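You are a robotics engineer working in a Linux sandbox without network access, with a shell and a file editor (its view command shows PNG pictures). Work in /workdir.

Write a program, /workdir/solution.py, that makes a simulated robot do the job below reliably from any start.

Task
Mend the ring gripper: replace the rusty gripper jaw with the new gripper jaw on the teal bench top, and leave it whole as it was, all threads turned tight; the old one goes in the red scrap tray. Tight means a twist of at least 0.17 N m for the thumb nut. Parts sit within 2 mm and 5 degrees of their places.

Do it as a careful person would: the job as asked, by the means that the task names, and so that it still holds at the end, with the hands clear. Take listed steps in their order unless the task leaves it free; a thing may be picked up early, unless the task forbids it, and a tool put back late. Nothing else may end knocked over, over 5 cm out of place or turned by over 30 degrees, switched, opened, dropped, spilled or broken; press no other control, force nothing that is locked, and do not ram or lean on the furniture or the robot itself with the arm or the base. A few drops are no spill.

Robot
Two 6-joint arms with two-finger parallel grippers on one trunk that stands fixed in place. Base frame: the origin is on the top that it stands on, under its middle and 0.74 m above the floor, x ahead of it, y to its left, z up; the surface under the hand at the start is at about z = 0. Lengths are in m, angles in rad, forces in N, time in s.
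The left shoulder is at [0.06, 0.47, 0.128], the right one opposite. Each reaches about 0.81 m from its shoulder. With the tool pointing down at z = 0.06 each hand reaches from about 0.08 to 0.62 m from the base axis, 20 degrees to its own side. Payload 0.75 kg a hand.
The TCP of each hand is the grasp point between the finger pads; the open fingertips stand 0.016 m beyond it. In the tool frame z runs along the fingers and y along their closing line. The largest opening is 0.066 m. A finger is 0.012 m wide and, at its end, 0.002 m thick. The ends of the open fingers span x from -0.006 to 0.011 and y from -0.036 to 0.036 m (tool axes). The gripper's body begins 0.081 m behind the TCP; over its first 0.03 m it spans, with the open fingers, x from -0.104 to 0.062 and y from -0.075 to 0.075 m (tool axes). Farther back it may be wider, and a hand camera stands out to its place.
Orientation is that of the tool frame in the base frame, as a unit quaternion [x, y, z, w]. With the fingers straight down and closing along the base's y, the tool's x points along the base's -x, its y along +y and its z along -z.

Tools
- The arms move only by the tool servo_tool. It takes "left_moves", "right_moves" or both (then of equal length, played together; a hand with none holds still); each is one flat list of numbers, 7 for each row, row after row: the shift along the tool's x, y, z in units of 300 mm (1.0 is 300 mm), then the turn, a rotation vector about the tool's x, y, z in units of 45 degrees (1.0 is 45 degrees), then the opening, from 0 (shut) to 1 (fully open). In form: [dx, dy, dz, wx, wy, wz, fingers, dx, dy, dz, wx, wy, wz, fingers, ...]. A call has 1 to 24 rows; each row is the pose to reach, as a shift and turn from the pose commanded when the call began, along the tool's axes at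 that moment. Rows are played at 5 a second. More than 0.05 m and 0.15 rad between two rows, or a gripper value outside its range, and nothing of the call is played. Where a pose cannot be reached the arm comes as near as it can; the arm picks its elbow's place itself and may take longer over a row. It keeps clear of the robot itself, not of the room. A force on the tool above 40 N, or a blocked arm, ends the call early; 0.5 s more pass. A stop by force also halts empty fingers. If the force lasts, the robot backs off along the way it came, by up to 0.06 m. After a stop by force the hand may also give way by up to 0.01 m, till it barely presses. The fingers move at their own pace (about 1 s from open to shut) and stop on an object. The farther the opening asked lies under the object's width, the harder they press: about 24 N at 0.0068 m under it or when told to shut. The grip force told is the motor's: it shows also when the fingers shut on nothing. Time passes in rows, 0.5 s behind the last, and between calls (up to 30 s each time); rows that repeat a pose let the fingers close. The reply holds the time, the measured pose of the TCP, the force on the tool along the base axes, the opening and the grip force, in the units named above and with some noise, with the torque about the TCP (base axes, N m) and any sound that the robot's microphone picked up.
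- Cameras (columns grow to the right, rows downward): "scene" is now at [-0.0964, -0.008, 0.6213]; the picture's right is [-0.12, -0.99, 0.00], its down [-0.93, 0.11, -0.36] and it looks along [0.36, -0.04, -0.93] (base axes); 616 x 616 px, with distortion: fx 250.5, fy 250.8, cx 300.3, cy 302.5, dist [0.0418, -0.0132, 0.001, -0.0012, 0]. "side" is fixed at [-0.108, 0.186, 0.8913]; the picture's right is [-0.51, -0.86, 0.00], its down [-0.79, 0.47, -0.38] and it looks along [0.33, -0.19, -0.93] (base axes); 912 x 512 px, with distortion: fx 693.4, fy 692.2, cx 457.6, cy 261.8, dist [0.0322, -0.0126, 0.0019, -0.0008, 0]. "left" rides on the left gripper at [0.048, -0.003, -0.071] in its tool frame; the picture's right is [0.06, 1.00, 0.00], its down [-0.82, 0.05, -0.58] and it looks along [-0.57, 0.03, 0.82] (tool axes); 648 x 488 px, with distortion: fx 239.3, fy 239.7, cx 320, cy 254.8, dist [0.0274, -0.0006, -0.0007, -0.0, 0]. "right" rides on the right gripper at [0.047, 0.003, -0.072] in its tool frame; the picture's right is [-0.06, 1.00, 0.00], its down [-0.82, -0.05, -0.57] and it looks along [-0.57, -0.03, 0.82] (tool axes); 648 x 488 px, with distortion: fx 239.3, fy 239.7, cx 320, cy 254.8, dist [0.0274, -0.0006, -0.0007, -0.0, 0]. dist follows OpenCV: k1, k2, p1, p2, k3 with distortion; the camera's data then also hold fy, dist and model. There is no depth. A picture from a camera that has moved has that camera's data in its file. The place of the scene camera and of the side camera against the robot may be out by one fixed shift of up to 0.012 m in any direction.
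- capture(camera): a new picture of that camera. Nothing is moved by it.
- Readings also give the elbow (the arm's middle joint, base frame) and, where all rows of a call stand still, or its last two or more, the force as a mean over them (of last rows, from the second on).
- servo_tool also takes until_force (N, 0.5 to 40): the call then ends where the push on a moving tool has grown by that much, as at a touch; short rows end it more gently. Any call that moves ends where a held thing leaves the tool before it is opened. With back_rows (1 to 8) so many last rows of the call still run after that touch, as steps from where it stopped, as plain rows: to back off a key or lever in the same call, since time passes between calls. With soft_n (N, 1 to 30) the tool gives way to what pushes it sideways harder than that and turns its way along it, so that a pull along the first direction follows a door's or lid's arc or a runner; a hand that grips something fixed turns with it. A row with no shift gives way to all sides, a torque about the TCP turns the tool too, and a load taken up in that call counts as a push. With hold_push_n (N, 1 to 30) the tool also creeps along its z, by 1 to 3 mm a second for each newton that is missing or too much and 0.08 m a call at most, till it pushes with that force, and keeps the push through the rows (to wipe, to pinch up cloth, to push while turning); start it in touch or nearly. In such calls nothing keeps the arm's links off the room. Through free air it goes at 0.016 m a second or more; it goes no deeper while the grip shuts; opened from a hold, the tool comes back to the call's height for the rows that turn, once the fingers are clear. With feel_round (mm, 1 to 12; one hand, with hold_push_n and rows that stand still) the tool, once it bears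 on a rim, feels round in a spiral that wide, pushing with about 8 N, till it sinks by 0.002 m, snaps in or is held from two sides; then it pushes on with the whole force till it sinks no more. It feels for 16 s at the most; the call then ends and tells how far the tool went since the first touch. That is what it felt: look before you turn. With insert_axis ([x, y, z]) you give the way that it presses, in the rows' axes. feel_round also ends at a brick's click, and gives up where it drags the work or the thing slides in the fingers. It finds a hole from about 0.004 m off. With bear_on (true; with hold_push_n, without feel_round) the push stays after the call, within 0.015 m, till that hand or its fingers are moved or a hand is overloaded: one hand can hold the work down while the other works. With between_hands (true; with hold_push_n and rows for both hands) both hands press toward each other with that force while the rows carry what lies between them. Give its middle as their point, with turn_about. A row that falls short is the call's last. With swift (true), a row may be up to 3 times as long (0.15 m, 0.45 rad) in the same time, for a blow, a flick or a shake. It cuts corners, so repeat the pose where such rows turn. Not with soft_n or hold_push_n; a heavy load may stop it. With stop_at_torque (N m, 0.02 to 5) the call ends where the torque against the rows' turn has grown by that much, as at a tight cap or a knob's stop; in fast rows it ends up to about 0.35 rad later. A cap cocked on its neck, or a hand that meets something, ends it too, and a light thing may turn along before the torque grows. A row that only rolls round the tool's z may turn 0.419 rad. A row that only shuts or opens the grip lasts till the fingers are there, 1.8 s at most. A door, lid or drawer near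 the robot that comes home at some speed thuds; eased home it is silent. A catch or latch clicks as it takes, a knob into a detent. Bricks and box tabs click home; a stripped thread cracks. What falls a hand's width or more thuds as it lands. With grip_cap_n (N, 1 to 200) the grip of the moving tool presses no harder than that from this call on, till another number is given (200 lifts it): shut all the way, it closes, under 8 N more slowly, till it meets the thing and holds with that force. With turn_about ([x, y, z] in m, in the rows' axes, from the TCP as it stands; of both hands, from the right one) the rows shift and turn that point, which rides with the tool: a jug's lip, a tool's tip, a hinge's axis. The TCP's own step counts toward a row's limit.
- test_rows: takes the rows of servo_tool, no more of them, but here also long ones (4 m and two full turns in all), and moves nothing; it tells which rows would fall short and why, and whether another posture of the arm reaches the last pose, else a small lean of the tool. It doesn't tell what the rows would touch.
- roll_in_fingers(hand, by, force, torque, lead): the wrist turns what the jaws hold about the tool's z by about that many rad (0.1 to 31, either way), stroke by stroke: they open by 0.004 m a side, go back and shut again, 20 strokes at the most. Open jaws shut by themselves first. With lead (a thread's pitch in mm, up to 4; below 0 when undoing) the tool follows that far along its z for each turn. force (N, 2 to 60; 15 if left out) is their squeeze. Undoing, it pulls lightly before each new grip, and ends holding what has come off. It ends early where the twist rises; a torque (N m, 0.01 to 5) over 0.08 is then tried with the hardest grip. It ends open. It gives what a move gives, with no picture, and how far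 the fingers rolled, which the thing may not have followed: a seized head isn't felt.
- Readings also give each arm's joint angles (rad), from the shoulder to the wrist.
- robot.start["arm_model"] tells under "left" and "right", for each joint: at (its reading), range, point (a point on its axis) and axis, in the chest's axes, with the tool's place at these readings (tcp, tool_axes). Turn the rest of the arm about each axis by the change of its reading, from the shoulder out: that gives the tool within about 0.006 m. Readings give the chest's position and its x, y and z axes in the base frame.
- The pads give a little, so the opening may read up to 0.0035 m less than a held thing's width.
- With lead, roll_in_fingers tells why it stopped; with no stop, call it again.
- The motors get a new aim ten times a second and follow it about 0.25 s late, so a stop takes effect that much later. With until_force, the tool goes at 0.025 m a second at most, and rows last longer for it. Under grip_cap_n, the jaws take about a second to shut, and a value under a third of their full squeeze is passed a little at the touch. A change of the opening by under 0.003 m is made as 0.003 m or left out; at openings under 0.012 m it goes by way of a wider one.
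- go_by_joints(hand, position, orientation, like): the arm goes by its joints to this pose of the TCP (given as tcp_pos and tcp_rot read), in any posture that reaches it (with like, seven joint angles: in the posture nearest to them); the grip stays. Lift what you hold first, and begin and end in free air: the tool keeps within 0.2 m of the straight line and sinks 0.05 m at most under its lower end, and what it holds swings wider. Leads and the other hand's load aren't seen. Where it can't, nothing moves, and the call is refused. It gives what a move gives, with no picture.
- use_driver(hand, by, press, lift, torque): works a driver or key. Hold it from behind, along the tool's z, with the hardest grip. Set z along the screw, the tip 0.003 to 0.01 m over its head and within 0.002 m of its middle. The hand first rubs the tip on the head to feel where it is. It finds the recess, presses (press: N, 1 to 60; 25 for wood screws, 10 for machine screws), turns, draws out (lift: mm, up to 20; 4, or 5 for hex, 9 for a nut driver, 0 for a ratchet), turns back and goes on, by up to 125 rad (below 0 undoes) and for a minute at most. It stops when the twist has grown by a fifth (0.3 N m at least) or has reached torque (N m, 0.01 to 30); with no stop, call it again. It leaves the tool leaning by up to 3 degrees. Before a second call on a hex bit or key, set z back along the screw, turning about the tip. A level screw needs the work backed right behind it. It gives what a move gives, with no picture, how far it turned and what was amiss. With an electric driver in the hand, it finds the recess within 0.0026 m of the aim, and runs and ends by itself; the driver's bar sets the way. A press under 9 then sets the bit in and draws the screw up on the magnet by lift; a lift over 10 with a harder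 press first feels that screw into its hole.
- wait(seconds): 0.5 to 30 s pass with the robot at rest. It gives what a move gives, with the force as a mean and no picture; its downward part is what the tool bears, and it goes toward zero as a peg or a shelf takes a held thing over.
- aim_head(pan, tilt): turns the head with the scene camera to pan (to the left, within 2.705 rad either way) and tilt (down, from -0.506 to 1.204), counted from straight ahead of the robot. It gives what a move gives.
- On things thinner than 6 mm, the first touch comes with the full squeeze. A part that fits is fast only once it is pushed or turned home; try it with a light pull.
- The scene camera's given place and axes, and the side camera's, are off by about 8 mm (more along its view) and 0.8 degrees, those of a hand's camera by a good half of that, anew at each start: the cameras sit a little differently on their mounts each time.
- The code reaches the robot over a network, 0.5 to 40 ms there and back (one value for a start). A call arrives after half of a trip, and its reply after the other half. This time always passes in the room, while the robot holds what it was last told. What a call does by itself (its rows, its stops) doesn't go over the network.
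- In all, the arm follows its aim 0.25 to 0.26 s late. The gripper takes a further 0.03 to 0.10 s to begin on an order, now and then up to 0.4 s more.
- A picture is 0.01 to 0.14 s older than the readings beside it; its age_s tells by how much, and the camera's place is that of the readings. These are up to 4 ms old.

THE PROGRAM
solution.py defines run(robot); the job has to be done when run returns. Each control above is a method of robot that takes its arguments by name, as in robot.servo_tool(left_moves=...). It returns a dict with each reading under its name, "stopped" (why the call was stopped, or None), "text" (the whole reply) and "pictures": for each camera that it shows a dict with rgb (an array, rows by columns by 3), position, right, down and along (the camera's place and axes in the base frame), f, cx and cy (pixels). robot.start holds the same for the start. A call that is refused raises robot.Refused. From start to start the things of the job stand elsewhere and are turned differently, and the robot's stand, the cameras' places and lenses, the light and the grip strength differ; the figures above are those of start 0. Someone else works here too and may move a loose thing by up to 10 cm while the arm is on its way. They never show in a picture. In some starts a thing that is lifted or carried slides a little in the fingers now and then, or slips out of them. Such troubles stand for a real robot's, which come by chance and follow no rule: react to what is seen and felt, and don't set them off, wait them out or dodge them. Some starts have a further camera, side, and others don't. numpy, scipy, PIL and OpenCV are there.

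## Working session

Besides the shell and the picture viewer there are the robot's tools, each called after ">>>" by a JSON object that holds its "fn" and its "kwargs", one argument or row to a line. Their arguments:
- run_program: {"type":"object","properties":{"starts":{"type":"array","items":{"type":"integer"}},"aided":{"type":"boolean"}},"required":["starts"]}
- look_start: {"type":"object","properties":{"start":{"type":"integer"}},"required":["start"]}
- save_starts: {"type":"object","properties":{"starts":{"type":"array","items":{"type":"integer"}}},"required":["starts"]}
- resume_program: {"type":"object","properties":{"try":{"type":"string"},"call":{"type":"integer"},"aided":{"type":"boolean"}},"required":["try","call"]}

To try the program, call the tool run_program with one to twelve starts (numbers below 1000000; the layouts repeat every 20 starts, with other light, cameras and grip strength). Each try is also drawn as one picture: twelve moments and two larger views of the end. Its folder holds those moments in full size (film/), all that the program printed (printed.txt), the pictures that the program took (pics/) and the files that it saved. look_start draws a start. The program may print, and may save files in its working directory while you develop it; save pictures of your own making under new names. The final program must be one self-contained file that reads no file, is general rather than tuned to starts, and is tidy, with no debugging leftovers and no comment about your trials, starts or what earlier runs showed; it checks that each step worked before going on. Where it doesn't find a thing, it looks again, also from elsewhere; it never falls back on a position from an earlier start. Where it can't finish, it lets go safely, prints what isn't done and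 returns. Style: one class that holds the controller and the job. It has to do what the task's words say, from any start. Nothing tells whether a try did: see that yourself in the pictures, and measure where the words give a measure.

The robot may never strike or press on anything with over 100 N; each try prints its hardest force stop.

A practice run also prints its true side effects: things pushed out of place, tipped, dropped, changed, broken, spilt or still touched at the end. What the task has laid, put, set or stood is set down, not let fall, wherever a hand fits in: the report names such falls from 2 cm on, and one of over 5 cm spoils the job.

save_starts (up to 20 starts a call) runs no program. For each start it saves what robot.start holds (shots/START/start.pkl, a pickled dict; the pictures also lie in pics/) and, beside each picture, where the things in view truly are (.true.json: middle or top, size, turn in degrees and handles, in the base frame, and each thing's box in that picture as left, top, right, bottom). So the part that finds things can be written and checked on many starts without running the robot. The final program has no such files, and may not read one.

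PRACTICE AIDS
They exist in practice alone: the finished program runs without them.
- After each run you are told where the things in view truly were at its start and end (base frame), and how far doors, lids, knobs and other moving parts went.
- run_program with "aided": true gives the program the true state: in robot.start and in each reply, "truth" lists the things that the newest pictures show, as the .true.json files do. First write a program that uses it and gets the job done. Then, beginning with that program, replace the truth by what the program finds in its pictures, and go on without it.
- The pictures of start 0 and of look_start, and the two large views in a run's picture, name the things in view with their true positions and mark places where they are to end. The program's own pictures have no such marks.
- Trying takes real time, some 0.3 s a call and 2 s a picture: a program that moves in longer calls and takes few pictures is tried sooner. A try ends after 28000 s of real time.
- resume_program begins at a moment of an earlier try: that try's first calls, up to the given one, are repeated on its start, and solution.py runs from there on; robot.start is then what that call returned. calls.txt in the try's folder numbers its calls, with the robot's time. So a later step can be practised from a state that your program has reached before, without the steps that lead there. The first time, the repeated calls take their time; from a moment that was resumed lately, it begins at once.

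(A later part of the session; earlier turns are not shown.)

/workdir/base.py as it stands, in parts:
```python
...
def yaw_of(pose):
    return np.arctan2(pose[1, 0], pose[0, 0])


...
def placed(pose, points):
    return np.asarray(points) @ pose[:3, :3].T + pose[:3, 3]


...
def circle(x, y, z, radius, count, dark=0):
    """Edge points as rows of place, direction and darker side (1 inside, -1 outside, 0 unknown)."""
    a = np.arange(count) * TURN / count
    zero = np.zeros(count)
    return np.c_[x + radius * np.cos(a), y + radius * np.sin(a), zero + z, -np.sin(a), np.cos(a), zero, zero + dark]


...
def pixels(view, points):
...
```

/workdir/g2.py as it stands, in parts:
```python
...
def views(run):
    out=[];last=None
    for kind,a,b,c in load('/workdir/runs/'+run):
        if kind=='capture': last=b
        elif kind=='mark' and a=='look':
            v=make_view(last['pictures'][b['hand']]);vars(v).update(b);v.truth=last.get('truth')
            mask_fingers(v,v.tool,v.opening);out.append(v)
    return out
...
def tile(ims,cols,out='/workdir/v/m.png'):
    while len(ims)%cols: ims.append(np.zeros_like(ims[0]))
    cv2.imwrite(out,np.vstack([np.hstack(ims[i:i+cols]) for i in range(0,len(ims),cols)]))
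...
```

```bash
cd /workdir && sed -n 835,895p part4.py; cat devjob.py; cat ed.py; cat tr.sh; cat ov.py
```

```text
        self.set_fingers(opening)

    def loosen_empty_hand(self):
        if self.arm.grip == 0 and not self.arm.load:
            self.let_go(max(self.arm.opening + 12 * MM, NUT_OPENING))

    def set_fingers(self, opening):
        grip = min(opening / FULL_OPENING, 1.0)
        if grip != self.arm.grip:
            self.arm.grip = grip
            self.play([self.arm.aim] * 2)

    def run_joints(self, path, pace=30 * MM):
        """Moves through joint angles, leading each moving joint by its friction, and learns that lead."""
        arm, aims, way = self.arm, [], np.zeros(6)
        before, start = arm.angles, arm.aim
        for angles in path:
            way = np.where(np.abs(angles - before) > 3e-4, np.sign(angles - before), way)
            end = np.where(way == 0, start, angles + arm.sag + way * arm.friction)
            aims.append(end)
            before, start = angles, end
        far = np.abs(path[-1] - arm.angles).max() > 0.1
        self.play(aims, pace)
        short = np.clip(path[-1] - arm.angles, -0.02, 0.02) * (way != 0)
        arm.sag = arm.sag + short * (0.7 if far else 0.45)
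        arm.friction = np.clip(arm.friction + way * short * (0.1 if far else 0.25), FRICTION / 2, FRICTION * 1.6)

    def play(self, aims, pace=30 * MM, **options):
        """Sends joint aims as rows of the tool's pose, which count from the aim sent last."""
        arm, rows = self.arm, []
        for start, end in zip([arm.aim] + aims, aims):
            count = 1
            if np.any((end - start)[:5]):
                marks = [forward(arm, start + (end - start) * part)[0] for part in np.linspace(0, 1, 4)]
                steps = np.array([gap(a, b) for a, b in zip(marks, marks[1:])])
                count = int(3 * max(norm(steps[:, :3], axis=1).max() / pace, norm(steps[:, 3:], axis=1).max() / 0.135)) + 1
            rows += [start + (end - start) * (i + 1) / count for i in range(count)]
        for first in range(0, len(rows), 24):
            back, moves = inv(forward(arm, arm.aim)[0]), []
            for aim in rows[first:first + 24]:
                step = back @ forward(arm, aim)[0]
                moves += [*(step[:3, 3] / 0.3), *(turn_of(step) / (np.pi / 4)), arm.grip]
            reply = self.read(self.robot.servo_tool(**{arm.hand + '_moves': [float(x) for x in moves]}, **options))
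            arm.aim = arm.angles if reply['stopped'] or 'out of reach' in reply['text'] else aim
            self.check_reply(reply)
            if reply['stopped']:
                break
        return reply

    def check_reply(self, reply):
        arm, why = self.arm, reply['stopped'] or ''
        if arm.load and ('left the tool' in why or arm.opening < arm.load.hold.width - 5 * MM):
            part, arm.load = arm.load, None
            part.state, part.fallen = 'lost', True
            raise Trouble(f'the {part.name} slipped out of the fingers')
        if why and 'torque grew' not in why:
            raise Trouble(why)


def run(robot):
    RingGripperRepair(robot).run()
"""dev wrapper: trace, checkpoints, truth"""
import job, pickle, time, functools, traceback
from job import *
from dev import Log
np.set_printoptions(suppress=True,precision=1,linewidth=220)
KINDS=dict(TRAY=TRAY,RING=RING,COVER=COVER,NUT=NUT,JAW=JAW)
def g6(a,b):
    g=gap(a,b); return np.r_[g[:3]*1e3,np.degrees(g[3:])]
def fmt(a):
    if hasattr(a,'name'): return a.name
    if hasattr(a,'hand'): return a.hand
    if isinstance(a,np.ndarray) and a.shape==(4,4): return str(a[:3,3]*1e3)
    if isinstance(a,(float,np.floating)): return f'{a:.4g}'
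    if isinstance(a,(bool,np.bool_,int,str)) or a is None: return str(a)
    if isinstance(a,np.ndarray) and a.shape==(3,): return str(a*1e3)
    return '.'
TRACED='prepare take_off find_rust scrap fit check_whole finish unscrew screw_on start_thread tighten wrist_span reach_nut comes_off bring fetch put_aside set_down leave insert line_up survey find visit discover follow calibrate travel land stand_up'.split()
class Dev(RingGripperRepair):
    skip_until=None; stop_at=None; depth=0
    def say(self,*a):
        self.tr.write(f'{self.robot.n:4d} {self.last["time_s"]:6.1f} '+' '*self.depth+' '.join(str(x) for x in a)+'\n');self.tr.flush()
    def read(self,reply):
        self.last=reply
        for l in reply['text'].split('\n'):
            if l.startswith(('heard','stopped in')) or 'out of reach' in l or 'fall short' in l:
                if 'torque grew' not in l: self.say('!!',l[:170])
        return super().read(reply)
    def rel(self,pose): return g6(self.fixture,pose)
    def truth_of(self,part):
        T=self.truth or []
        names={'NUT':['thumb nut'],'RING':['guard ring'],'COVER':['jaw cover'],'TRAY':['scrap tray'],'JAW':['rusty gripper jaw'] if part.tint=='rust' else ['gripper jaw']}
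        k=[k for k,v in KINDS.items() if v is part.kind][0]
        T=[t for t in T if t['name'] in names[k]]
        if not T or part.pose is None or self.centre is None: return ''
        mid=centre_of(part.kind.form,part.pose)-self.fixture[:3,3]
        t=min(T,key=lambda t:norm(np.array(t['centre'])-self.centre-mid))
        return f"true-est {(np.array(t['centre'])-self.centre-mid)*1e3} yaw {t['yaw']} tilt {t['tilt']}/{np.degrees(tilt_of(part.pose)):.0f}"
    def look(self):
        t0=self.tool();self.fits_seen=[]
        v=super().look()
        self.truth=self.robot.last.get('truth')
        a=self.arm;s=f'look#{self.npic} loc={v.located}'
        if self.fits_seen: f=self.fits_seen[-1];s+=f' {f.share:.2f}/{f.count}'
        s+=f' corr {g6(t0,self.tool())}'
        if a.load:
            p=a.load;s+=f'\n{"":14}{" "*self.depth}load {self.load_fit} held {p.held[:3,3]*1e3} tilt {np.degrees(p.held[:2,2])}'
            if p.seat is not None and norm(gap(self.fixture@p.seat,p.pose)[:2])<.02: s+=f' to seat {g6(self.fixture@p.seat,p.pose)}'
            s+=' '+self.truth_of(p)
        self.say(s)
        self.robot.mark('look',dict(n=self.npic,pose=v.pose,tool=self.tool(),opening=a.opening,hand=a.hand,fixture=self.fixture,things=[(t.name,t.state,t.pose,t.seat) for t in self.things],furniture=[p for f,p in self.furniture]))
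        self.npic+=1
        return v
    def watch_load(self,view):
        super().watch_load(view);f=max(self.fits_seen,key=merit);self.load_fit=f'{f.share:.2f}/{f.count}x{len(self.fits_seen)}';self.fits_seen=[]
    def accept(self,fit,part):
        before=part.pose;ok=super().accept(fit,part)
        self.say('accept',part.name,ok,f'{fit.share:.2f}/{fit.count}',g6(before,fit.pose) if before is not None and fit.pose is not None else '','at',self.rel(fit.pose) if fit.pose is not None else '',self.truth_of(part) if ok else '')
        return ok
    def grip(self,part,hold):
        if part.state not in('threaded','home'): self.say('grip rank',hold.rank,'lean',round(np.degrees(np.arccos(-self.tool()[2,2]))),self.arm.hand,self.arm.angles.round(2))
        super().grip(part,hold)
    def roll(self,angle,**o):
        r=super().roll(angle,**o)
        if self.arm.grip==0:
            nut=min(self.nuts,key=lambda n:norm((self.fixture@n.seat)[:2,3]-self.tool()[:2,3]))
            self.say(f'roll {angle:.2f} tq',r[self.arm.hand+'_wrist_torque'][2],'w',self.arm.opening,'stop' if r['stopped'] else '','tool',(self.tool()[:3,3]-(self.fixture@nut.seat)[:3,3])*1e3)
        return r
    def dip(self,angles,depth):
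        super().dip(angles,depth);a=self.arm
        self.say(f'dip {depth*1e3:.1f} moved',g6(true_tool(a,angles),self.tool())[:3],'F',np.array(self.last[a.hand+'_contact_force']),'sag',(a.sag*1e3).round(),'fr',round(a.friction[1]*1e3))
    def attempt(self,name,step,**k):
        if self.skip_until:
            if name!=self.skip_until: return True
            self.skip_until=None
        if name==self.stop_at: raise SystemExit
        self.save(name);self.say('==',name);t=time.time();n=self.robot.n
        ok=super().attempt(name,step,**k);self.say(f'== {ok} {self.robot.n-n} calls {time.time()-t:.0f} s');return ok
    hazard=None; fuse=None
    def play(self,aims,pace=30*MM,**o):
        a=self.arm
        if not(self.hazard and a.load and a.grip==0): return super().play(aims,pace,**o)
        if self.fuse is None: self.fuse=self.rng.exponential(self.hazard)
        t=self.last['time_s'];marks=[forward(a,x)[0] for x in [a.aim]+list(aims)]
        need=.5+.2*sum(1+int(max(norm(gap(p,q)[:3])/pace,norm(gap(p,q)[3:])/.135)) for p,q in zip(marks,marks[1:]))
        if need<self.fuse:
            r=super().play(aims,pace,**o);self.fuse-=self.last['time_s']-t;return r
        k=self.fuse/need*len(aims);i=int(k);self.fuse=None;pts=[a.aim]+list(aims)
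        super().play(list(aims[:i])+[pts[i]+(pts[i+1]-pts[i])*(k-i)],pace)
        self.drop()
    def drop(self):
        a=self.arm;p=a.load;self.say('INJECT',p.name,'at',self.rel(p.pose));a.load=None
        self.set_fingers(a.opening+4*MM);self.robot.wait(seconds=.5);self.set_fingers(0);p.state,p.fallen='lost',True
        raise Trouble(f'the {p.name} slipped out of the fingers (injected)')
    def save(self,name):
        st={k:v for k,v in vars(self).items() if k not in('robot','tr','last','skip_until','stop_at','fits_seen','hazard','fuse','rng')}
        kinds=[[k for k,v in KINDS.items() if v is t.kind][0] for t in self.things]
        pickle.dump((self.robot.n,st,kinds),open(f'ck_{self.robot.n}.pkl','wb'))
        open('cks.txt','a').write(f'{self.robot.n} {name}\n')
def traced(name):
    fn=getattr(RingGripperRepair,name)
    def call(self,*a,**k):
        self.say('>',name,*[fmt(x) for x in a]);self.depth+=1
        try:
            r=fn(self,*a,**k)
            if r is not None and name in('tighten','wrist_span','reach_nut','comes_off','land'): self.say('<',np.degrees(r) if name=='wrist_span' else fmt(r))
            return r
        except Exception as e:
            if not getattr(e,'said',0):
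                self.say('TROUBLE',repr(e));e.said=1
                if not isinstance(e,(Trouble,SystemExit)): traceback.print_exc()
            raise
        finally: self.depth-=1
    return call
for n in TRACED:
    if hasattr(RingGripperRepair,n): setattr(Dev,n,traced(n))
class Rob(Log):
    def __getattr__(s,name):
        f=Log.__getattr__(s,name)
        def call(**kw):
            s.last=f(**kw);return s.last
        return call
_fit=job.fit_pose
def make(robot,resume=None,stop_at=None,cls=Dev,hazard=None,seed=0):
    j=cls.__new__(cls);j.tr=open('trace.txt','w');j.robot=R=Rob(robot);R.last=robot.start;j.last=robot.start;j.fits_seen=[];j.stop_at=stop_at
    def fit(*a,**k):
        f=_fit(*a,**k);j.fits_seen.append(f);return f
    job.fit_pose=fit
    j.hazard=hazard;j.rng=np.random.default_rng(seed+int(abs(robot.start['left_tcp_pos'][0])*1e4))
    if resume:
        run,call=resume
        R.n,st,kinds=pickle.load(open(f'/workdir/runs/{run}/ck_{call}.pkl','rb'));vars(j).update(st);j.depth=0
        for t,k in zip(j.things,kinds):
            t.kind=KINDS[k]
            for a,b in dict(hold=None,fallen=False,misses=0,seen=True).items(): vars(t).setdefault(a,b)
        j.skip_until=[l.split(' ',1)[1].strip() for l in open(f'/workdir/runs/{run}/cks.txt') if l.startswith(f'{call} ')][-1]
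    else:
        j.npic=0;j.truth=None;j.centre=None
        for t in robot.start.get('truth') or []:
            if t['name']=='guard ring': j.centre=np.r_[t['centre'][:2],0]
        j.__init__(R)
    return j
def go(robot,**k):
    j=make(robot,**k)
    try: j.run()
    except SystemExit: j.save(j.stop_at)
    except Exception: traceback.print_exc()
def edit(f,pairs):
    p=open(f).read()
    for a,b in pairs:
        if isinstance(a,tuple):
            i=p.index(a[0]);j=p.index(a[1],i);p=p[:i]+b+p[j:]
        else:
            assert a in p,a
            p=p.replace(a,b)
    open(f,'w').write(p)
#!/bin/sh
# tr.sh run from to [lines] [skip]
awk "/$2/,/$3/" runs/$1/trace.txt | grep -v " dip \|> land\|< True\|> follow\|> line_up\|> discover\|> set_down" | sed 's/  */ /g; s/\[ /[/g; s/ \]/]/g; s/-0\. /0 /g' | cut -c1-200 | tail -n +${5:-1} | head -${4:-60}
"""ov.py run thing half scale cols n..."""
from g2 import *
import sys
run,name,half,s,cols=sys.argv[1:6];V=views(run);ims=[]
K={'jaw':JAW,'nut':NUT,'rin':RING,'cov':COVER}
for n in sys.argv[6:]:
    v=V[int(n)];t=[t for t in v.things if t[0]==name][0];k=[K[x] for x in K if x in name][-1]
    n=int(n);tp=t[2]
    if t[1]!='held' and n+1<len(V): tp=[t for t in V[n+1].things if t[0]==name][0][2] if [t for t in V[n+1].things if t[0]==name][0][1]!='held' else tp
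    im=show(v,[(k.form,SAME)],tp,centre_of(k.form,SAME)*1e3,int(half),int(s));cv2.putText(im,str(n),(5,25),0,.9,(0,255,255),2);ims.append(im)
tile(ims,int(cols))
```

```bash
cd /workdir && ls runs | tail -15; cat runs/024_start8/printed.txt | cut -c1-200 | head -30; cat runs/024_start8/cks.txt; grep -n "TROUBLE\|!!" runs/024_start8/trace.txt | cut -c1-220 | head -30
```

```text
023_start6
023_start8
023_start9
024_start1
024_start10
024_start11
024_start15
024_start16
024_start19
024_start2
024_start3
024_start4
024_start5
024_start8
024_start9
Trying to take off the thumb nut 1: the thumb nut 1 slipped out of the fingers
Trying to screw on the thumb nut 1: no hand gets at the thumb nut 1
Trying to screw on the thumb nut 1: stopped in row 16 (left hand): the force on the tool passed its limit at 48 N (the readings are from after the stop); the commanded pose is now the measured one
Trying to screw on the thumb nut 1: stopped in row 4 (left hand): the force on the tool passed its limit at 43 N (the readings are from after the stop); the commanded pose is now the measured one
Trying to screw on the thumb nut 1: stopped in row 3 (left hand): the force on the tool passed its limit at 63 N (the readings are from after the stop); the commanded pose is now the measured one
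Trying to screw on the thumb nut 1: stopped in row 3 (left hand): the force on the tool passed its limit at 47 N (the readings are from after the stop); the commanded pose is now the measured one
Trying to screw on the thumb nut 1: the thumb nut 1 slipped out of the fingers
Trying to screw on the thumb nut 1: stopped in row 9 (left hand): the force on the tool passed its limit at 55 N (the readings are from after the stop); the commanded pose is now the measured one
Trying to screw on the thumb nut 1: stopped in row 2 (left hand): the force on the tool passed its limit at 49 N (the readings are from after the stop); the commanded pose is now the measured one
Trying to screw on the thumb nut 1: stopped in row 6 (left hand): the force on the tool passed its limit at 62 N (the readings are from after the stop); the commanded pose is now the measured one
Trying to screw on the thumb nut 1: stopped in row 3 (left hand): the force on the tool passed its limit at 47 N (the readings are from after the stop); the commanded pose is now the measured one
Not done: screw on the thumb nut 1; screw on the thumb nut 2; screw on the thumb nut 3; check the ring gripper
0 find the ring gripper
13 take off the thumb nut 1
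87 take off the thumb nut 2
253 take off the thumb nut 3
340 take off the guard ring
371 take off the jaw cover
401 find the rusty jaw
404 put the rusty jaw in the tray
452 fit the new jaw
543 fit the jaw cover
587 fit the guard ring
651 screw on the thumb nut 1
746 get the hands clear
53:  82  123.0    !! stopped in row 6 (left hand): the held thing left the tool; the commanded pose is now the measured one
54:  82  123.0    TROUBLE Trouble('the thumb nut 1 slipped out of the fingers')
502: 651  742.6    TROUBLE Trouble('no hand gets at the thumb nut 1')
563: 718  817.2     !! stopped in row 16 (left hand): the force on the tool passed its limit at 48 N (the readings are from after the stop); the commanded pose is now the measured one
564: 718  817.2     TROUBLE Trouble('stopped in row 16 (left hand): the force on the tool passed its limit at 48 N (the readings are from after the stop); the commanded pose is now the measured one')
569: 719  818.5     !! stopped in row 4 (left hand): the force on the tool passed its limit at 43 N (the readings are from after the stop); the commanded pose is now the measured one
570: 719  818.5     TROUBLE Trouble('stopped in row 4 (left hand): the force on the tool passed its limit at 43 N (the readings are from after the stop); the commanded pose is now the measured one')
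575: 720  819.7     !! stopped in row 3 (left hand): the force on the tool passed its limit at 63 N (the readings are from after the stop); the commanded pose is now the measured one
576: 720  819.7     TROUBLE Trouble('stopped in row 3 (left hand): the force on the tool passed its limit at 63 N (the readings are from after the stop); the commanded pose is now the measured one')
581: 721  820.8     !! stopped in row 3 (left hand): the force on the tool passed its limit at 47 N (the readings are from after the stop); the commanded pose is now the measured one
582: 721  820.8     TROUBLE Trouble('stopped in row 3 (left hand): the force on the tool passed its limit at 47 N (the readings are from after the stop); the commanded pose is now the measured one')
594: 735  836.6    !! stopped in row 9 (left hand): the held thing left the tool; the commanded pose is now the measured one
595: 735  836.6    TROUBLE Trouble('the thumb nut 1 slipped out of the fingers')
606: 743  847.1     !! stopped in row 9 (left hand): the force on the tool passed its limit at 55 N (the readings are from after the stop); the commanded pose is now the measured one
607: 743  847.1     TROUBLE Trouble('stopped in row 9 (left hand): the force on the tool passed its limit at 55 N (the readings are from after the stop); the commanded pose is now the measured one')
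612: 744  848.2     !! stopped in row 2 (left hand): the force on the tool passed its limit at 49 N (the readings are from after the stop); the commanded pose is now the measured one
613: 744  848.2     TROUBLE Trouble('stopped in row 2 (left hand): the force on the tool passed its limit at 49 N (the readings are from after the stop); the commanded pose is now the measured one')
618: 745  850.1     !! stopped in row 6 (left hand): the force on the tool passed its limit at 62 N (the readings are from after the stop); the commanded pose is now the measured one
619: 745  850.1     TROUBLE Trouble('stopped in row 6 (left hand): the force on the tool passed its limit at 62 N (the readings are from after the stop); the commanded pose is now the measured one')
624: 746  851.1     !! stopped in row 3 (left hand): the force on the tool passed its limit at 47 N (the readings are from after the stop); the commanded pose is now the measured one
625: 746  851.1     TROUBLE Trouble('stopped in row 3 (left hand): the force on the tool passed its limit at 47 N (the readings are from after the stop); the commanded pose is now the measured one')
```

```bash
cd /workdir && cat g2.py mock.py | head -120; ls runs/024_start8 | head -30
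```

```text
"""dev: views of a devjob run (with marks), overlays, bundle fit"""
from job import *
from dev import load
np.set_printoptions(suppress=True,precision=2,linewidth=200)
def views(run):
    out=[];last=None
    for kind,a,b,c in load('/workdir/runs/'+run):
        if kind=='capture': last=b
        elif kind=='mark' and a=='look':
            v=make_view(last['pictures'][b['hand']]);vars(v).update(b);v.truth=last.get('truth')
            mask_fingers(v,v.tool,v.opening);out.append(v)
    return out
def crop(v,pose,centre,half=100,s=4):
    c=pixels(v,placed(pose,np.array([centre])*MM))[0]
    x0,y0=int(c[0]-half),int(c[1]-half)
    M=np.array([[s,0,-(x0-.5)*s-.5],[0,s,-(y0-.5)*s-.5]],float)
    return cv2.warpAffine(np.ascontiguousarray(v.rgb[...,::-1]),M,(2*half*s,2*half*s),flags=cv2.INTER_CUBIC),M
def tile(ims,cols,out='/workdir/v/m.png'):
    while len(ims)%cols: ims.append(np.zeros_like(ims[0]))
    cv2.imwrite(out,np.vstack([np.hstack(ims[i:i+cols]) for i in range(0,len(ims),cols)]))
def show(v,parts,pose,centre,half=100,s=4,blockers=()):
    im,M=crop(v,pose,centre,half,s)
    e=visible_edges(v,parts,pose,blockers)
    if len(e.points):
        off,found=find_edges(v,e,2)
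        for u,ok in zip(e.spots@M[:,:2].T+M[:,2],found&(abs(off)<.8)): cv2.circle(im,tuple(u.round().astype(int)),2,(0,255,0) if ok else (255,0,255),-1)
    return im
def bundle(build,P,V,poses,iters=(4,3,2,1.5,1.5),free=None,blockers=None):
    keys=free or list(P)
    for reach in iters:
        A=[];B=[];form=build(P)
        ders=[]
        for k in keys:
            Q=dict(P);Q[k]+=.001;ders.append(build(Q))
        for i,(v,pose) in enumerate(zip(V,poses)):
            eye=placed(inv(pose),v.pose[:3,3]);E=outline(form,eye)
            pts=placed(pose,E[:,:3]);sp=pixels(v,pts);ok=in_sight(v,sp)&~hidden(E[:,:3],eye,form)
            for f,w in (blockers[i] if blockers else ()):
                ok&=~hidden(placed(inv(w),pts),placed(inv(w),v.pose[:3,3]),f)
            if not ok.any() or any(len(outline(d,eye))!=len(E) for d in ders): continue
            al=pixels(v,pts+1e-4*E[:,3:6]@pose[:3,:3].T)-sp;ac=al[:,::-1]*(-1,1)/norm(al,axis=1,keepdims=True)
            e=Record(points=pts[ok],spots=sp[ok],across=ac[ok],dark=E[ok,6]);off,found=find_edges(v,e,reach)
            J=np.stack([((pixels(v,placed(pose,outline(d,eye)[:,:3]))-sp)*ac).sum(1)[ok]/.001 for d in ders],1)
            A.append(J[found]);B.append(off[found])
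        A=np.vstack(A);B=np.concatenate(B);x=np.zeros(len(keys))
        for _ in range(5):
            w=1/(1+((B-A@x)/(reach/4))**2);H=A.T@(A*w[:,None])+np.eye(len(keys))*.3;x=np.linalg.solve(H,A.T@(w*B))
        for k,d in zip(keys,x): P[k]+=d
    sd=np.sqrt(np.diag(inv(H)))*.5
    print(' '.join(f'{k}={P[k]:.2f}({s:.2f})' for k,s in zip(keys,sd)),'inl',(abs(B-A@x)<.7).mean().round(2),len(B))
    return P
"""offline planning check with the true layouts"""
from devjob import *
import json,sys
class R:
    Refused=KeyError
    def __init__(s,n): s.start=pickle.load(open(f'shots/{n}/start.pkl','rb'))
    def capture(s,camera): return s.start
def world(n):
    j=RingGripperRepair(R(n));j.survey()
    T=json.load(open(f'shots/{n}/pics/000_scene.true.json'))['things'];t=T[0]
    j.new_jaw.pose=standing(*t['centre'][:2],0,t['yaw']*DEG);j.new_jaw.state='loose'
    j.arm=min(j.arms,key=lambda arm: norm(arm.points[0,:2]-j.fixture[:2,3]))
    return j
H=lambda ws:' '.join(w.arm.hand[0]+str(w.hold.rank)+'!'*int(w.order[0]) for w in ws[:4])
def one(n):
    t0=time.time();j=world(n)
    out=f'{n} {j.fixture[:2,3]*1e3} {j.arm.hand[0]} tray {j.tray.state} spans '+str([int(np.degrees(np.diff(j.wrist_span(u))[0])) for u in j.nuts])
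    for u in j.nuts: u.state='lost'
    out+=' | ring '+H(j.ways(j.ring,RING.grips,[j.ring.pose],MARGIN))
    j.ring.state=j.cover.state='lost'
    jaw=j.jaws[2];goals=[standing(*placed(j.tray.pose,(x*MM,0,0))[:2],TRAY_FLOOR,yaw) for x in (0,25,-25) for yaw in np.arange(8)*TURN/8]
    out+=' | slot '+H(j.ways(jaw,JAW.grips,[jaw.pose],MARGIN))+' | tray '+H(j.ways(jaw,JAW.grips,goals,MARGIN))+' | new '+H(j.ways(j.new_jaw,JAW.grips+JAW.pinches,[j.new_jaw.pose],-.0025))
    out+=f' | view {j.viewpoint(j.new_jaw.pose[:3,3]) is not None} {j.viewpoint(j.tray.pose[:3,3]) is not None} free {len(j.free_places(.045,[j.arm]))} {len(j.free_places(.08,[j.arm]))}'
    return out+f' {time.time()-t0:.1f}'
if __name__=='__main__':
    import multiprocessing as mp
    print('\n'.join(mp.Pool(2).map(one,range(20))))
calls.txt
ck_0.pkl
ck_13.pkl
ck_253.pkl
ck_340.pkl
ck_371.pkl
ck_401.pkl
ck_404.pkl
ck_452.pkl
ck_543.pkl
ck_587.pkl
ck_651.pkl
ck_746.pkl
ck_87.pkl
cks.txt
film
film.png
log.pkl
pics
printed.txt
solution.py
trace.txt
```

```bash
cd /workdir && sed -n 40,70p runs/024_start8/trace.txt | sed 's/  */ /g' | cut -c1-210; echo ...; sed -n 498,626p runs/024_start8/trace.txt | grep -v " dip \|> land\|< True\|TROUBLE Trouble('stopped" | sed 's/  */ /g' | cut -c1-190
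```

```text
 63 96.5 < False
 69 106.3 roll 3.62 tq 0.01 w 0.0206 tool [ 0.5 -0.3 35. ]
 69 106.3 > comes_off thumb nut 1
 70 107.0 dip -8.0 moved [-0.1 0. -0. ] F [ 1.6 -14.6 -9.2] sag [ -4. -13. -3. 19. -2. -9.] fr 14
 70 107.0 < False
 77 117.5 roll 5.76 tq -0.01 w 0.0208 tool [-0.2 0.6 35.7]
 77 117.5 > comes_off thumb nut 1
 78 118.2 dip -8.0 moved [-0. 0. 6.5] F [-0.7 -4.5 -6. ] sag [ -4. -13. -3. 15. 1. -9.] fr 14
 78 118.2 < True
 80 119.9 look#7 loc=True 0.74/457 corr [ 0.5 -0.2 0.1 0.1 0.1 -0. ]
 load 0.76/42x4 held [ 0. 0.2 29.8] tilt [ 0.9 -0.3] to seat [-0.3 1.7 36.2 0.5 0. -0.2] true-est [ 0.7 -0.6 -0.2] yaw 67.0 tilt 0/1
 80 119.9 > put_aside thumb nut 1
 80 119.9 > travel [220.4 160.2 79.8]
 82 123.0 !! stopped in row 6 (left hand): the held thing left the tool; the commanded pose is now the measured one
 82 123.0 TROUBLE Trouble('the thumb nut 1 slipped out of the fingers')
 84 125.1 > take_off thumb nut 1
 84 125.1 > find thumb nut 1
 84 125.1 > visit [188. 151.3 0. ]
 84 125.1 > travel [180.6 169.8 133.5]
 87 131.2 look#8 loc=True 0.87/195 corr [-0.2 0.5 -0.1 -0.1 0. 0.1]
 87 131.2 > discover . thumb nut 1
 87 131.2 accept thumb nut 1 True 0.83/43 [ 61.3 -20.1 -116.5 59.4 34.9 -44.8] at [151.1 50.4 3.3 49.5 53.4 -73.8] true-est [-2.5 -0.8 0. ] yaw -57.0 tilt 79/67
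 87 131.2 == True 74 calls 102 s
 87 131.2 == take off the thumb nut 2
 87 131.2 > take_off thumb nut 2
 87 131.2 > unscrew thumb nut 2
 87 131.2 > wrist_span thumb nut 2
 87 131.2 < [320. 430.]
 87 131.2 > reach_nut thumb nut 2 5.585
 88 133.8 > travel [ 60.2 57.3 139. ]
 90 135.7 look#9 loc=True 0.83/416 corr [-0.3 -0.3 0.5 -0.2 -0. -0. ]
...
 651 742.6 == screw on the thumb nut 1
 651 742.6 > screw_on thumb nut 1
 651 742.6 > bring thumb nut 1 .
 651 742.6 > fetch thumb nut 1 .
 651 742.6 TROUBLE Trouble('no hand gets at the thumb nut 1')
 651 742.6 > screw_on thumb nut 1
 651 742.6 > bring thumb nut 1 .
 651 742.6 > fetch thumb nut 1 .
 651 742.6 > find thumb nut 1
 651 742.6 > visit [249.3 131.1 0. ]
 651 742.6 > travel [239.6 148.6 120.5]
 653 744.9 look#82 loc=True 0.72/166 corr [ 0.6 0.7 0.2 -0.3 -0. -0.1]
 653 744.9 > discover . thumb nut 1
 653 744.9 accept thumb nut 1 True 0.86/56 [-2.1 0.3 -0.5 7.4 1.8 3.2] at [149. 50.6 2.9 52.4 61.2 -69.1] true-est [-1.4 -0.4 2.6] yaw -57.0 tilt 79/75
 654 747.1 > travel [248.2 117.6 71. ]
 657 751.8 look#83 loc=False 0.00/0 corr [ 0. 0. 0. -0. 0. 0.]
 657 751.8 > follow . thumb nut 1
 657 751.8 accept thumb nut 1 True 0.62/46 [-0. 2.7 2.1 2.5 -0.1 -1.9] at [149. 53.3 5. 55.6 62.2 -69.5] true-est [-0.9 -2.9 1.2] yaw -57.0 tilt 79/77
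 663 757.0 look#84 loc=False 0.00/0 corr [ 0. 0. 0. -0. -0. 0.]
 663 757.0 > follow . thumb nut 1
 663 757.0 accept thumb nut 1 True 0.78/53 [-0.6 -1. 0.9 -2.7 -1. -3. ] at [148.4 52.4 5.9 55.9 58.3 -72.5] true-est [ 0.7 -2. -0.4] yaw -57.0 tilt 79/74
 664 757.9 grip rank 180 lean 34 left [ 1.3 0.2 2.2 -1. 0.6 2.3]
 667 761.1 look#85 loc=False 0.00/0 corr [ 0. 0. 0. 0. -0. -0.]
 load 0.62/35x14 held [ 6.5 17.6 10.6] tilt [ -0.1 -57.3] true-est [ 1.4 -3.2 -1.6] yaw -68.0 tilt 74/74
 667 761.1 > put_aside thumb nut 1 .
 667 761.1 > travel [319.8 266.5 71. ]
 671 769.1 look#86 loc=False 0.00/0 corr [ 0. 0. 0. -0. 0. -0.]
 load 0.73/40x14 held [ 6.5 17.7 10.7] tilt [ -0.1 -57.3] true-est [ 1.3 -1.7 -2.4] yaw -83.0 tilt 89/88
 671 769.1 > set_down [303. 258.9 9.9]
 678 775.7 > leave thumb nut 1
 682 779.0 look#87 loc=False 0.00/0 corr [ 0. 0. 0. -0. 0. -0.]
 682 779.0 > follow . thumb nut 1
 682 779.0 accept thumb nut 1 True 0.84/59 [ 2.6 -21.7 -1.9 0.3 -3.6 -1.2] at [208.3 155.6 10.3 -23.8 81.4 -21.8] true-est [-0.2 -2.5 -1. ] yaw 94.0 tilt 90/84
 682 779.0 > fetch thumb nut 1 .
 683 780.5 > travel [322.4 245.1 69.2]
 687 784.5 look#88 loc=False 0.00/0 corr [ 0. 0. 0. -0. 0. 0.]
 687 784.5 > follow . thumb nut 1
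 687 784.5 accept thumb nut 1 True 0.83/53 [ 0.5 0.5 -0.4 -0.1 -1.2 1.5] at [208.8 156.1 9.9 -24.6 79.8 -20.9] true-est [-0.6 -3.4 -1. ] yaw 94.0 tilt 90/83
 693 789.2 look#89 loc=False 0.00/0 corr [0. 0. 0. 0. 0. 0.]
 693 789.2 > follow . thumb nut 1
 693 789.2 accept thumb nut 1 True 0.70/51 [-0.2 0.3 2.4 -1. 10.4 -0.3] at [208.6 156.4 12.3 -27.7 89.9 -20.1] true-est [-0.5 -3.6 -0.3] yaw 94.0 tilt 90/93
 697 793.0 grip rank 180 lean 30 left [0.5 0.1 2.3 0.8 0.7 1.5]
 700 796.2 look#90 loc=False 0.00/0 corr [ 0. 0. 0. -0. 0. 0.]
 load 0.80/39x14 held [ 5.4 17.9 7.6] tilt [ -0.5 -57.3] true-est [ 0.7 -3.1 -1.2] yaw 94.0 tilt 94/94
 700 796.2 > put_aside thumb nut 1 .
 700 796.2 > travel [340.3 265.3 67.9]
 704 801.0 look#91 loc=False 0.00/0 corr [ 0. 0. 0. -0. 0. 0.]
 load 0.72/36x14 held [ 5.9 17.7 6.9] tilt [ -0.6 -57.3] true-est [ 0.9 -2.7 -1.9] yaw 96.0 tilt 88/88
 704 801.0 > set_down [323.1 258.5 9.9]
 711 807.6 > leave thumb nut 1
 715 811.0 look#92 loc=False 0.00/0 corr [ 0. 0. 0. 0. -0. -0.]
 715 811.0 > follow . thumb nut 1
 715 811.0 accept thumb nut 1 True 0.79/53 [ 0.1 12.7 -1.3 0.3 -2.6 -1.8] at [225.3 189.8 10.4 1.3 85.2 6.8] true-est [-0.2 -2.8 -0.9] yaw 95.0 tilt 90/85
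 715 811.0 > fetch thumb nut 1 .
 716 812.3 > travel [359.2 272.3 67. ]
 718 817.2 !! stopped in row 16 (left hand): the force on the tool passed its limit at 48 N (the readings are from after the stop); the commanded pose is now the measured one
 718 817.2 > screw_on thumb nut 1
 718 817.2 > bring thumb nut 1 .
 718 817.2 > fetch thumb nut 1 .
 718 817.2 > travel [359.2 272.3 67. ]
 719 818.5 !! stopped in row 4 (left hand): the force on the tool passed its limit at 43 N (the readings are from after the stop); the commanded pose is now the measured one
 719 818.5 > screw_on thumb nut 1
 719 818.5 > bring thumb nut 1 .
 719 818.5 > fetch thumb nut 1 .
 719 818.5 > travel [353.1 271.4 72.1]
 720 819.7 !! stopped in row 3 (left hand): the force on the tool passed its limit at 63 N (the readings are from after the stop); the commanded pose is now the measured one
 720 819.7 > screw_on thumb nut 1
 720 819.7 > bring thumb nut 1 .
 720 819.7 > fetch thumb nut 1 .
 720 819.7 > travel [353.1 271.4 72.1]
 721 820.8 !! stopped in row 3 (left hand): the force on the tool passed its limit at 47 N (the readings are from after the stop); the commanded pose is now the measured one
 721 820.8 > screw_on thumb nut 1
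 721 820.8 > bring thumb nut 1 .
 721 820.8 > fetch thumb nut 1 .
 721 820.8 > travel [353.6 271.5 72. ]
 724 825.2 look#93 loc=False 0.00/0 corr [ 0. 0. 0. -0. 0. -0.]
 724 825.2 > follow . thumb nut 1
 724 825.2 accept thumb nut 1 True 0.72/60 [-0.1 -0. 0.1 -0.3 4.3 1.1] at [225.2 189.8 10.5 0.5 89.5 7.4] true-est [-0.1 -3.1 0.3] yaw 95.0 tilt 90/89
 730 830.4 look#94 loc=False 0.00/0 corr [ 0. 0. 0. 0. 0. -0.]
 730 830.4 > follow . thumb nut 1
 730 830.4 accept thumb nut 1 True 0.65/56 [ 0.1 -0.5 2.7 -0.3 3.9 1.8] at [225.2 189.3 13.3 -1. 93.5 8.7] true-est [-0.1 -3.1 -1.3] yaw 95.0 tilt 90/93
 733 832.9 grip rank 90 lean 7 left [ 0.6 0.3 1.9 -0.1 1. 0.8]
 735 836.6 !! stopped in row 9 (left hand): the held thing left the tool; the commanded pose is now the measured one
 735 836.6 TROUBLE Trouble('the thumb nut 1 slipped out of the fingers')
 737 838.6 > screw_on thumb nut 1
 737 838.6 > bring thumb nut 1 .
 737 838.6 > fetch thumb nut 1 .
 737 838.6 > find thumb nut 1
 737 838.6 > visit [323.9 269.7 0. ]
 737 838.6 > travel [308. 281.8 120.5]
 741 843.0 look#95 loc=False 1.00/8 corr [0. 0. 0. 0. 0. 0.]
 741 843.0 > discover . thumb nut 1
 741 843.0 accept thumb nut 1 True 0.68/46 [ 0.1 1.4 -26.2 -4.9 -5. -2.7] at [225.8 190.3 8.4 -2.7 88.8 2.5] true-est [-0.8 -2.3 2.3] yaw 93.0 tilt 90/89
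 742 844.9 > travel [360.1 273.1 62.6]
 743 847.1 !! stopped in row 9 (left hand): the force on the tool passed its limit at 55 N (the readings are from after the stop); the commanded pose is now the measured one
 743 847.1 > screw_on thumb nut 1
 743 847.1 > bring thumb nut 1 .
 743 847.1 > fetch thumb nut 1 .
 743 847.1 > travel [360.1 273.1 62.6]
 744 848.2 !! stopped in row 2 (left hand): the force on the tool passed its limit at 49 N (the readings are from after the stop); the commanded pose is now the measured one
 744 848.2 > screw_on thumb nut 1
 744 848.2 > bring thumb nut 1 .
 744 848.2 > fetch thumb nut 1 .
 744 848.2 > travel [354.3 272.8 68.2]
 745 850.1 !! stopped in row 6 (left hand): the force on the tool passed its limit at 62 N (the readings are from after the stop); the commanded pose is now the measured one
 745 850.1 > screw_on thumb nut 1
 745 850.1 > bring thumb nut 1 .
 745 850.1 > fetch thumb nut 1 .
 745 850.1 > travel [354.3 272.8 68.2]
 746 851.1 !! stopped in row 3 (left hand): the force on the tool passed its limit at 47 N (the readings are from after the stop); the commanded pose is now the measured one
 746 851.1 == False 95 calls 100 s
```

View /workdir/runs/024_start8/film.png

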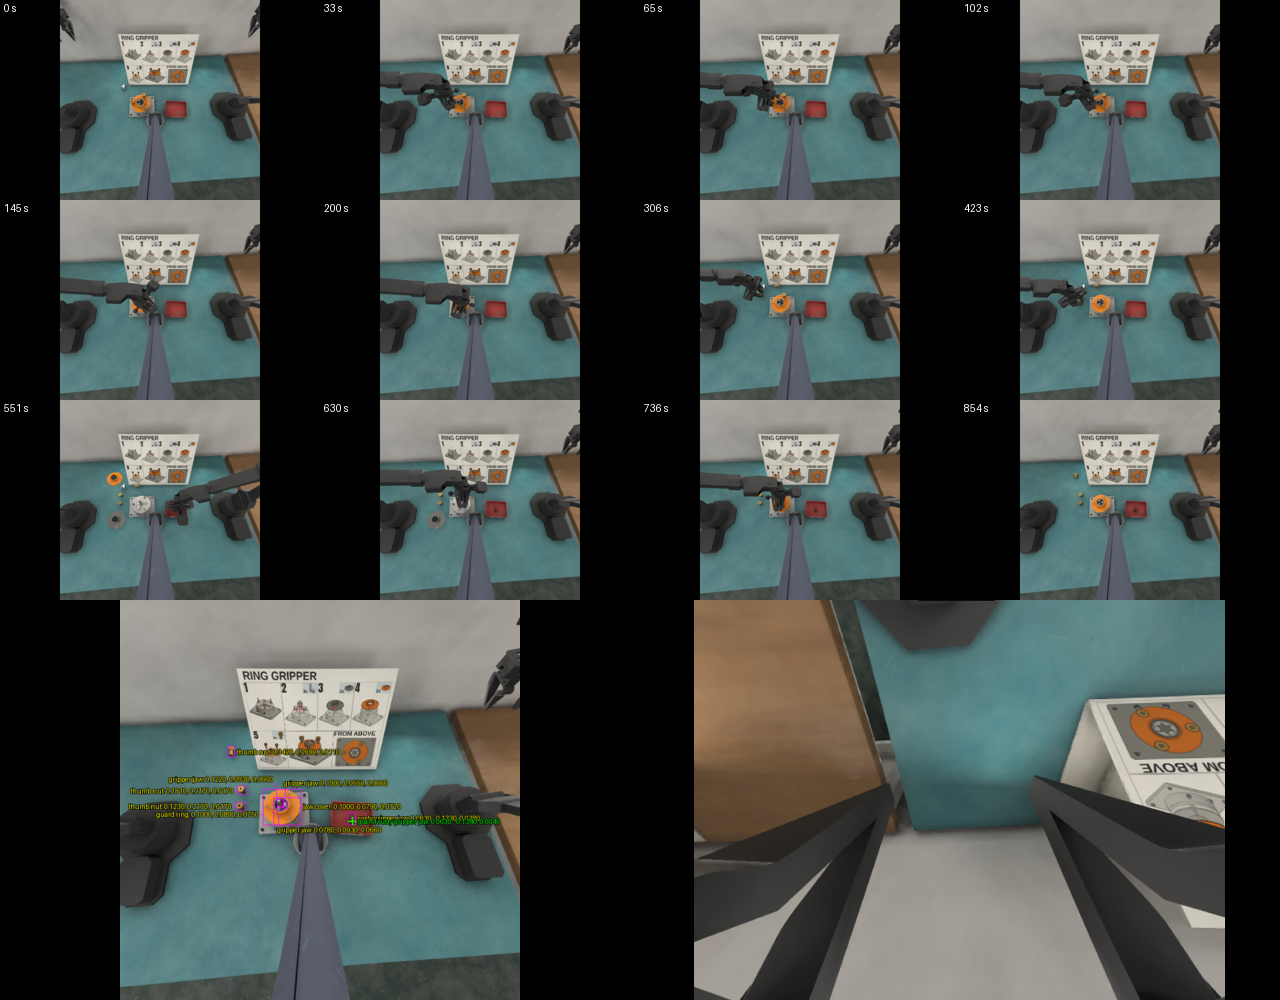

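```bash
cd /workdir && cat > lf.py <<'EOF'
from g2 import *
import sys,pickle
run=sys.argv[1];V=views(run);ims=[]
for n in sys.argv[2:]:
    v=V[int(n)];im=np.ascontiguousarray(v.rgb[...,::-1])
    L=v.furniture[-1];print(len(v.furniture),L[:3,3],np.degrees(yaw_of(L)))
    for z in (0,.1,.2,.3):
        pts=placed(L,[(0,y,z) for y in np.linspace(-.21,.21,85)])
        pts=pts[placed(inv(v.pose),pts)[:,2]>.02]
        for u in pixels(v,pts): cv2.circle(im,tuple(u.round().astype(int)),1,(255,0,255),-1)
    for y in (-.21,.21):
        pts=placed(L,[(0,y,z) for z in np.linspace(0,.3,85)])
        pts=pts[placed(inv(v.pose),pts)[:,2]>.02]
        for u in pixels(v,pts): cv2.circle(im,tuple(u.round().astype(int)),1,(0,0,255),-1)
    ims.append(im)
tile(ims,2)
EOF
python lf.py 024_start8 82 87 93 95
```

```text
5 [ 0.25 -0.04  0.  ] -3.0000000000000004
5 [ 0.25 -0.04  0.  ] -3.0000000000000004
5 [ 0.25 -0.04  0.  ] -3.0000000000000004
5 [ 0.25 -0.04  0.  ] -3.0000000000000004
```

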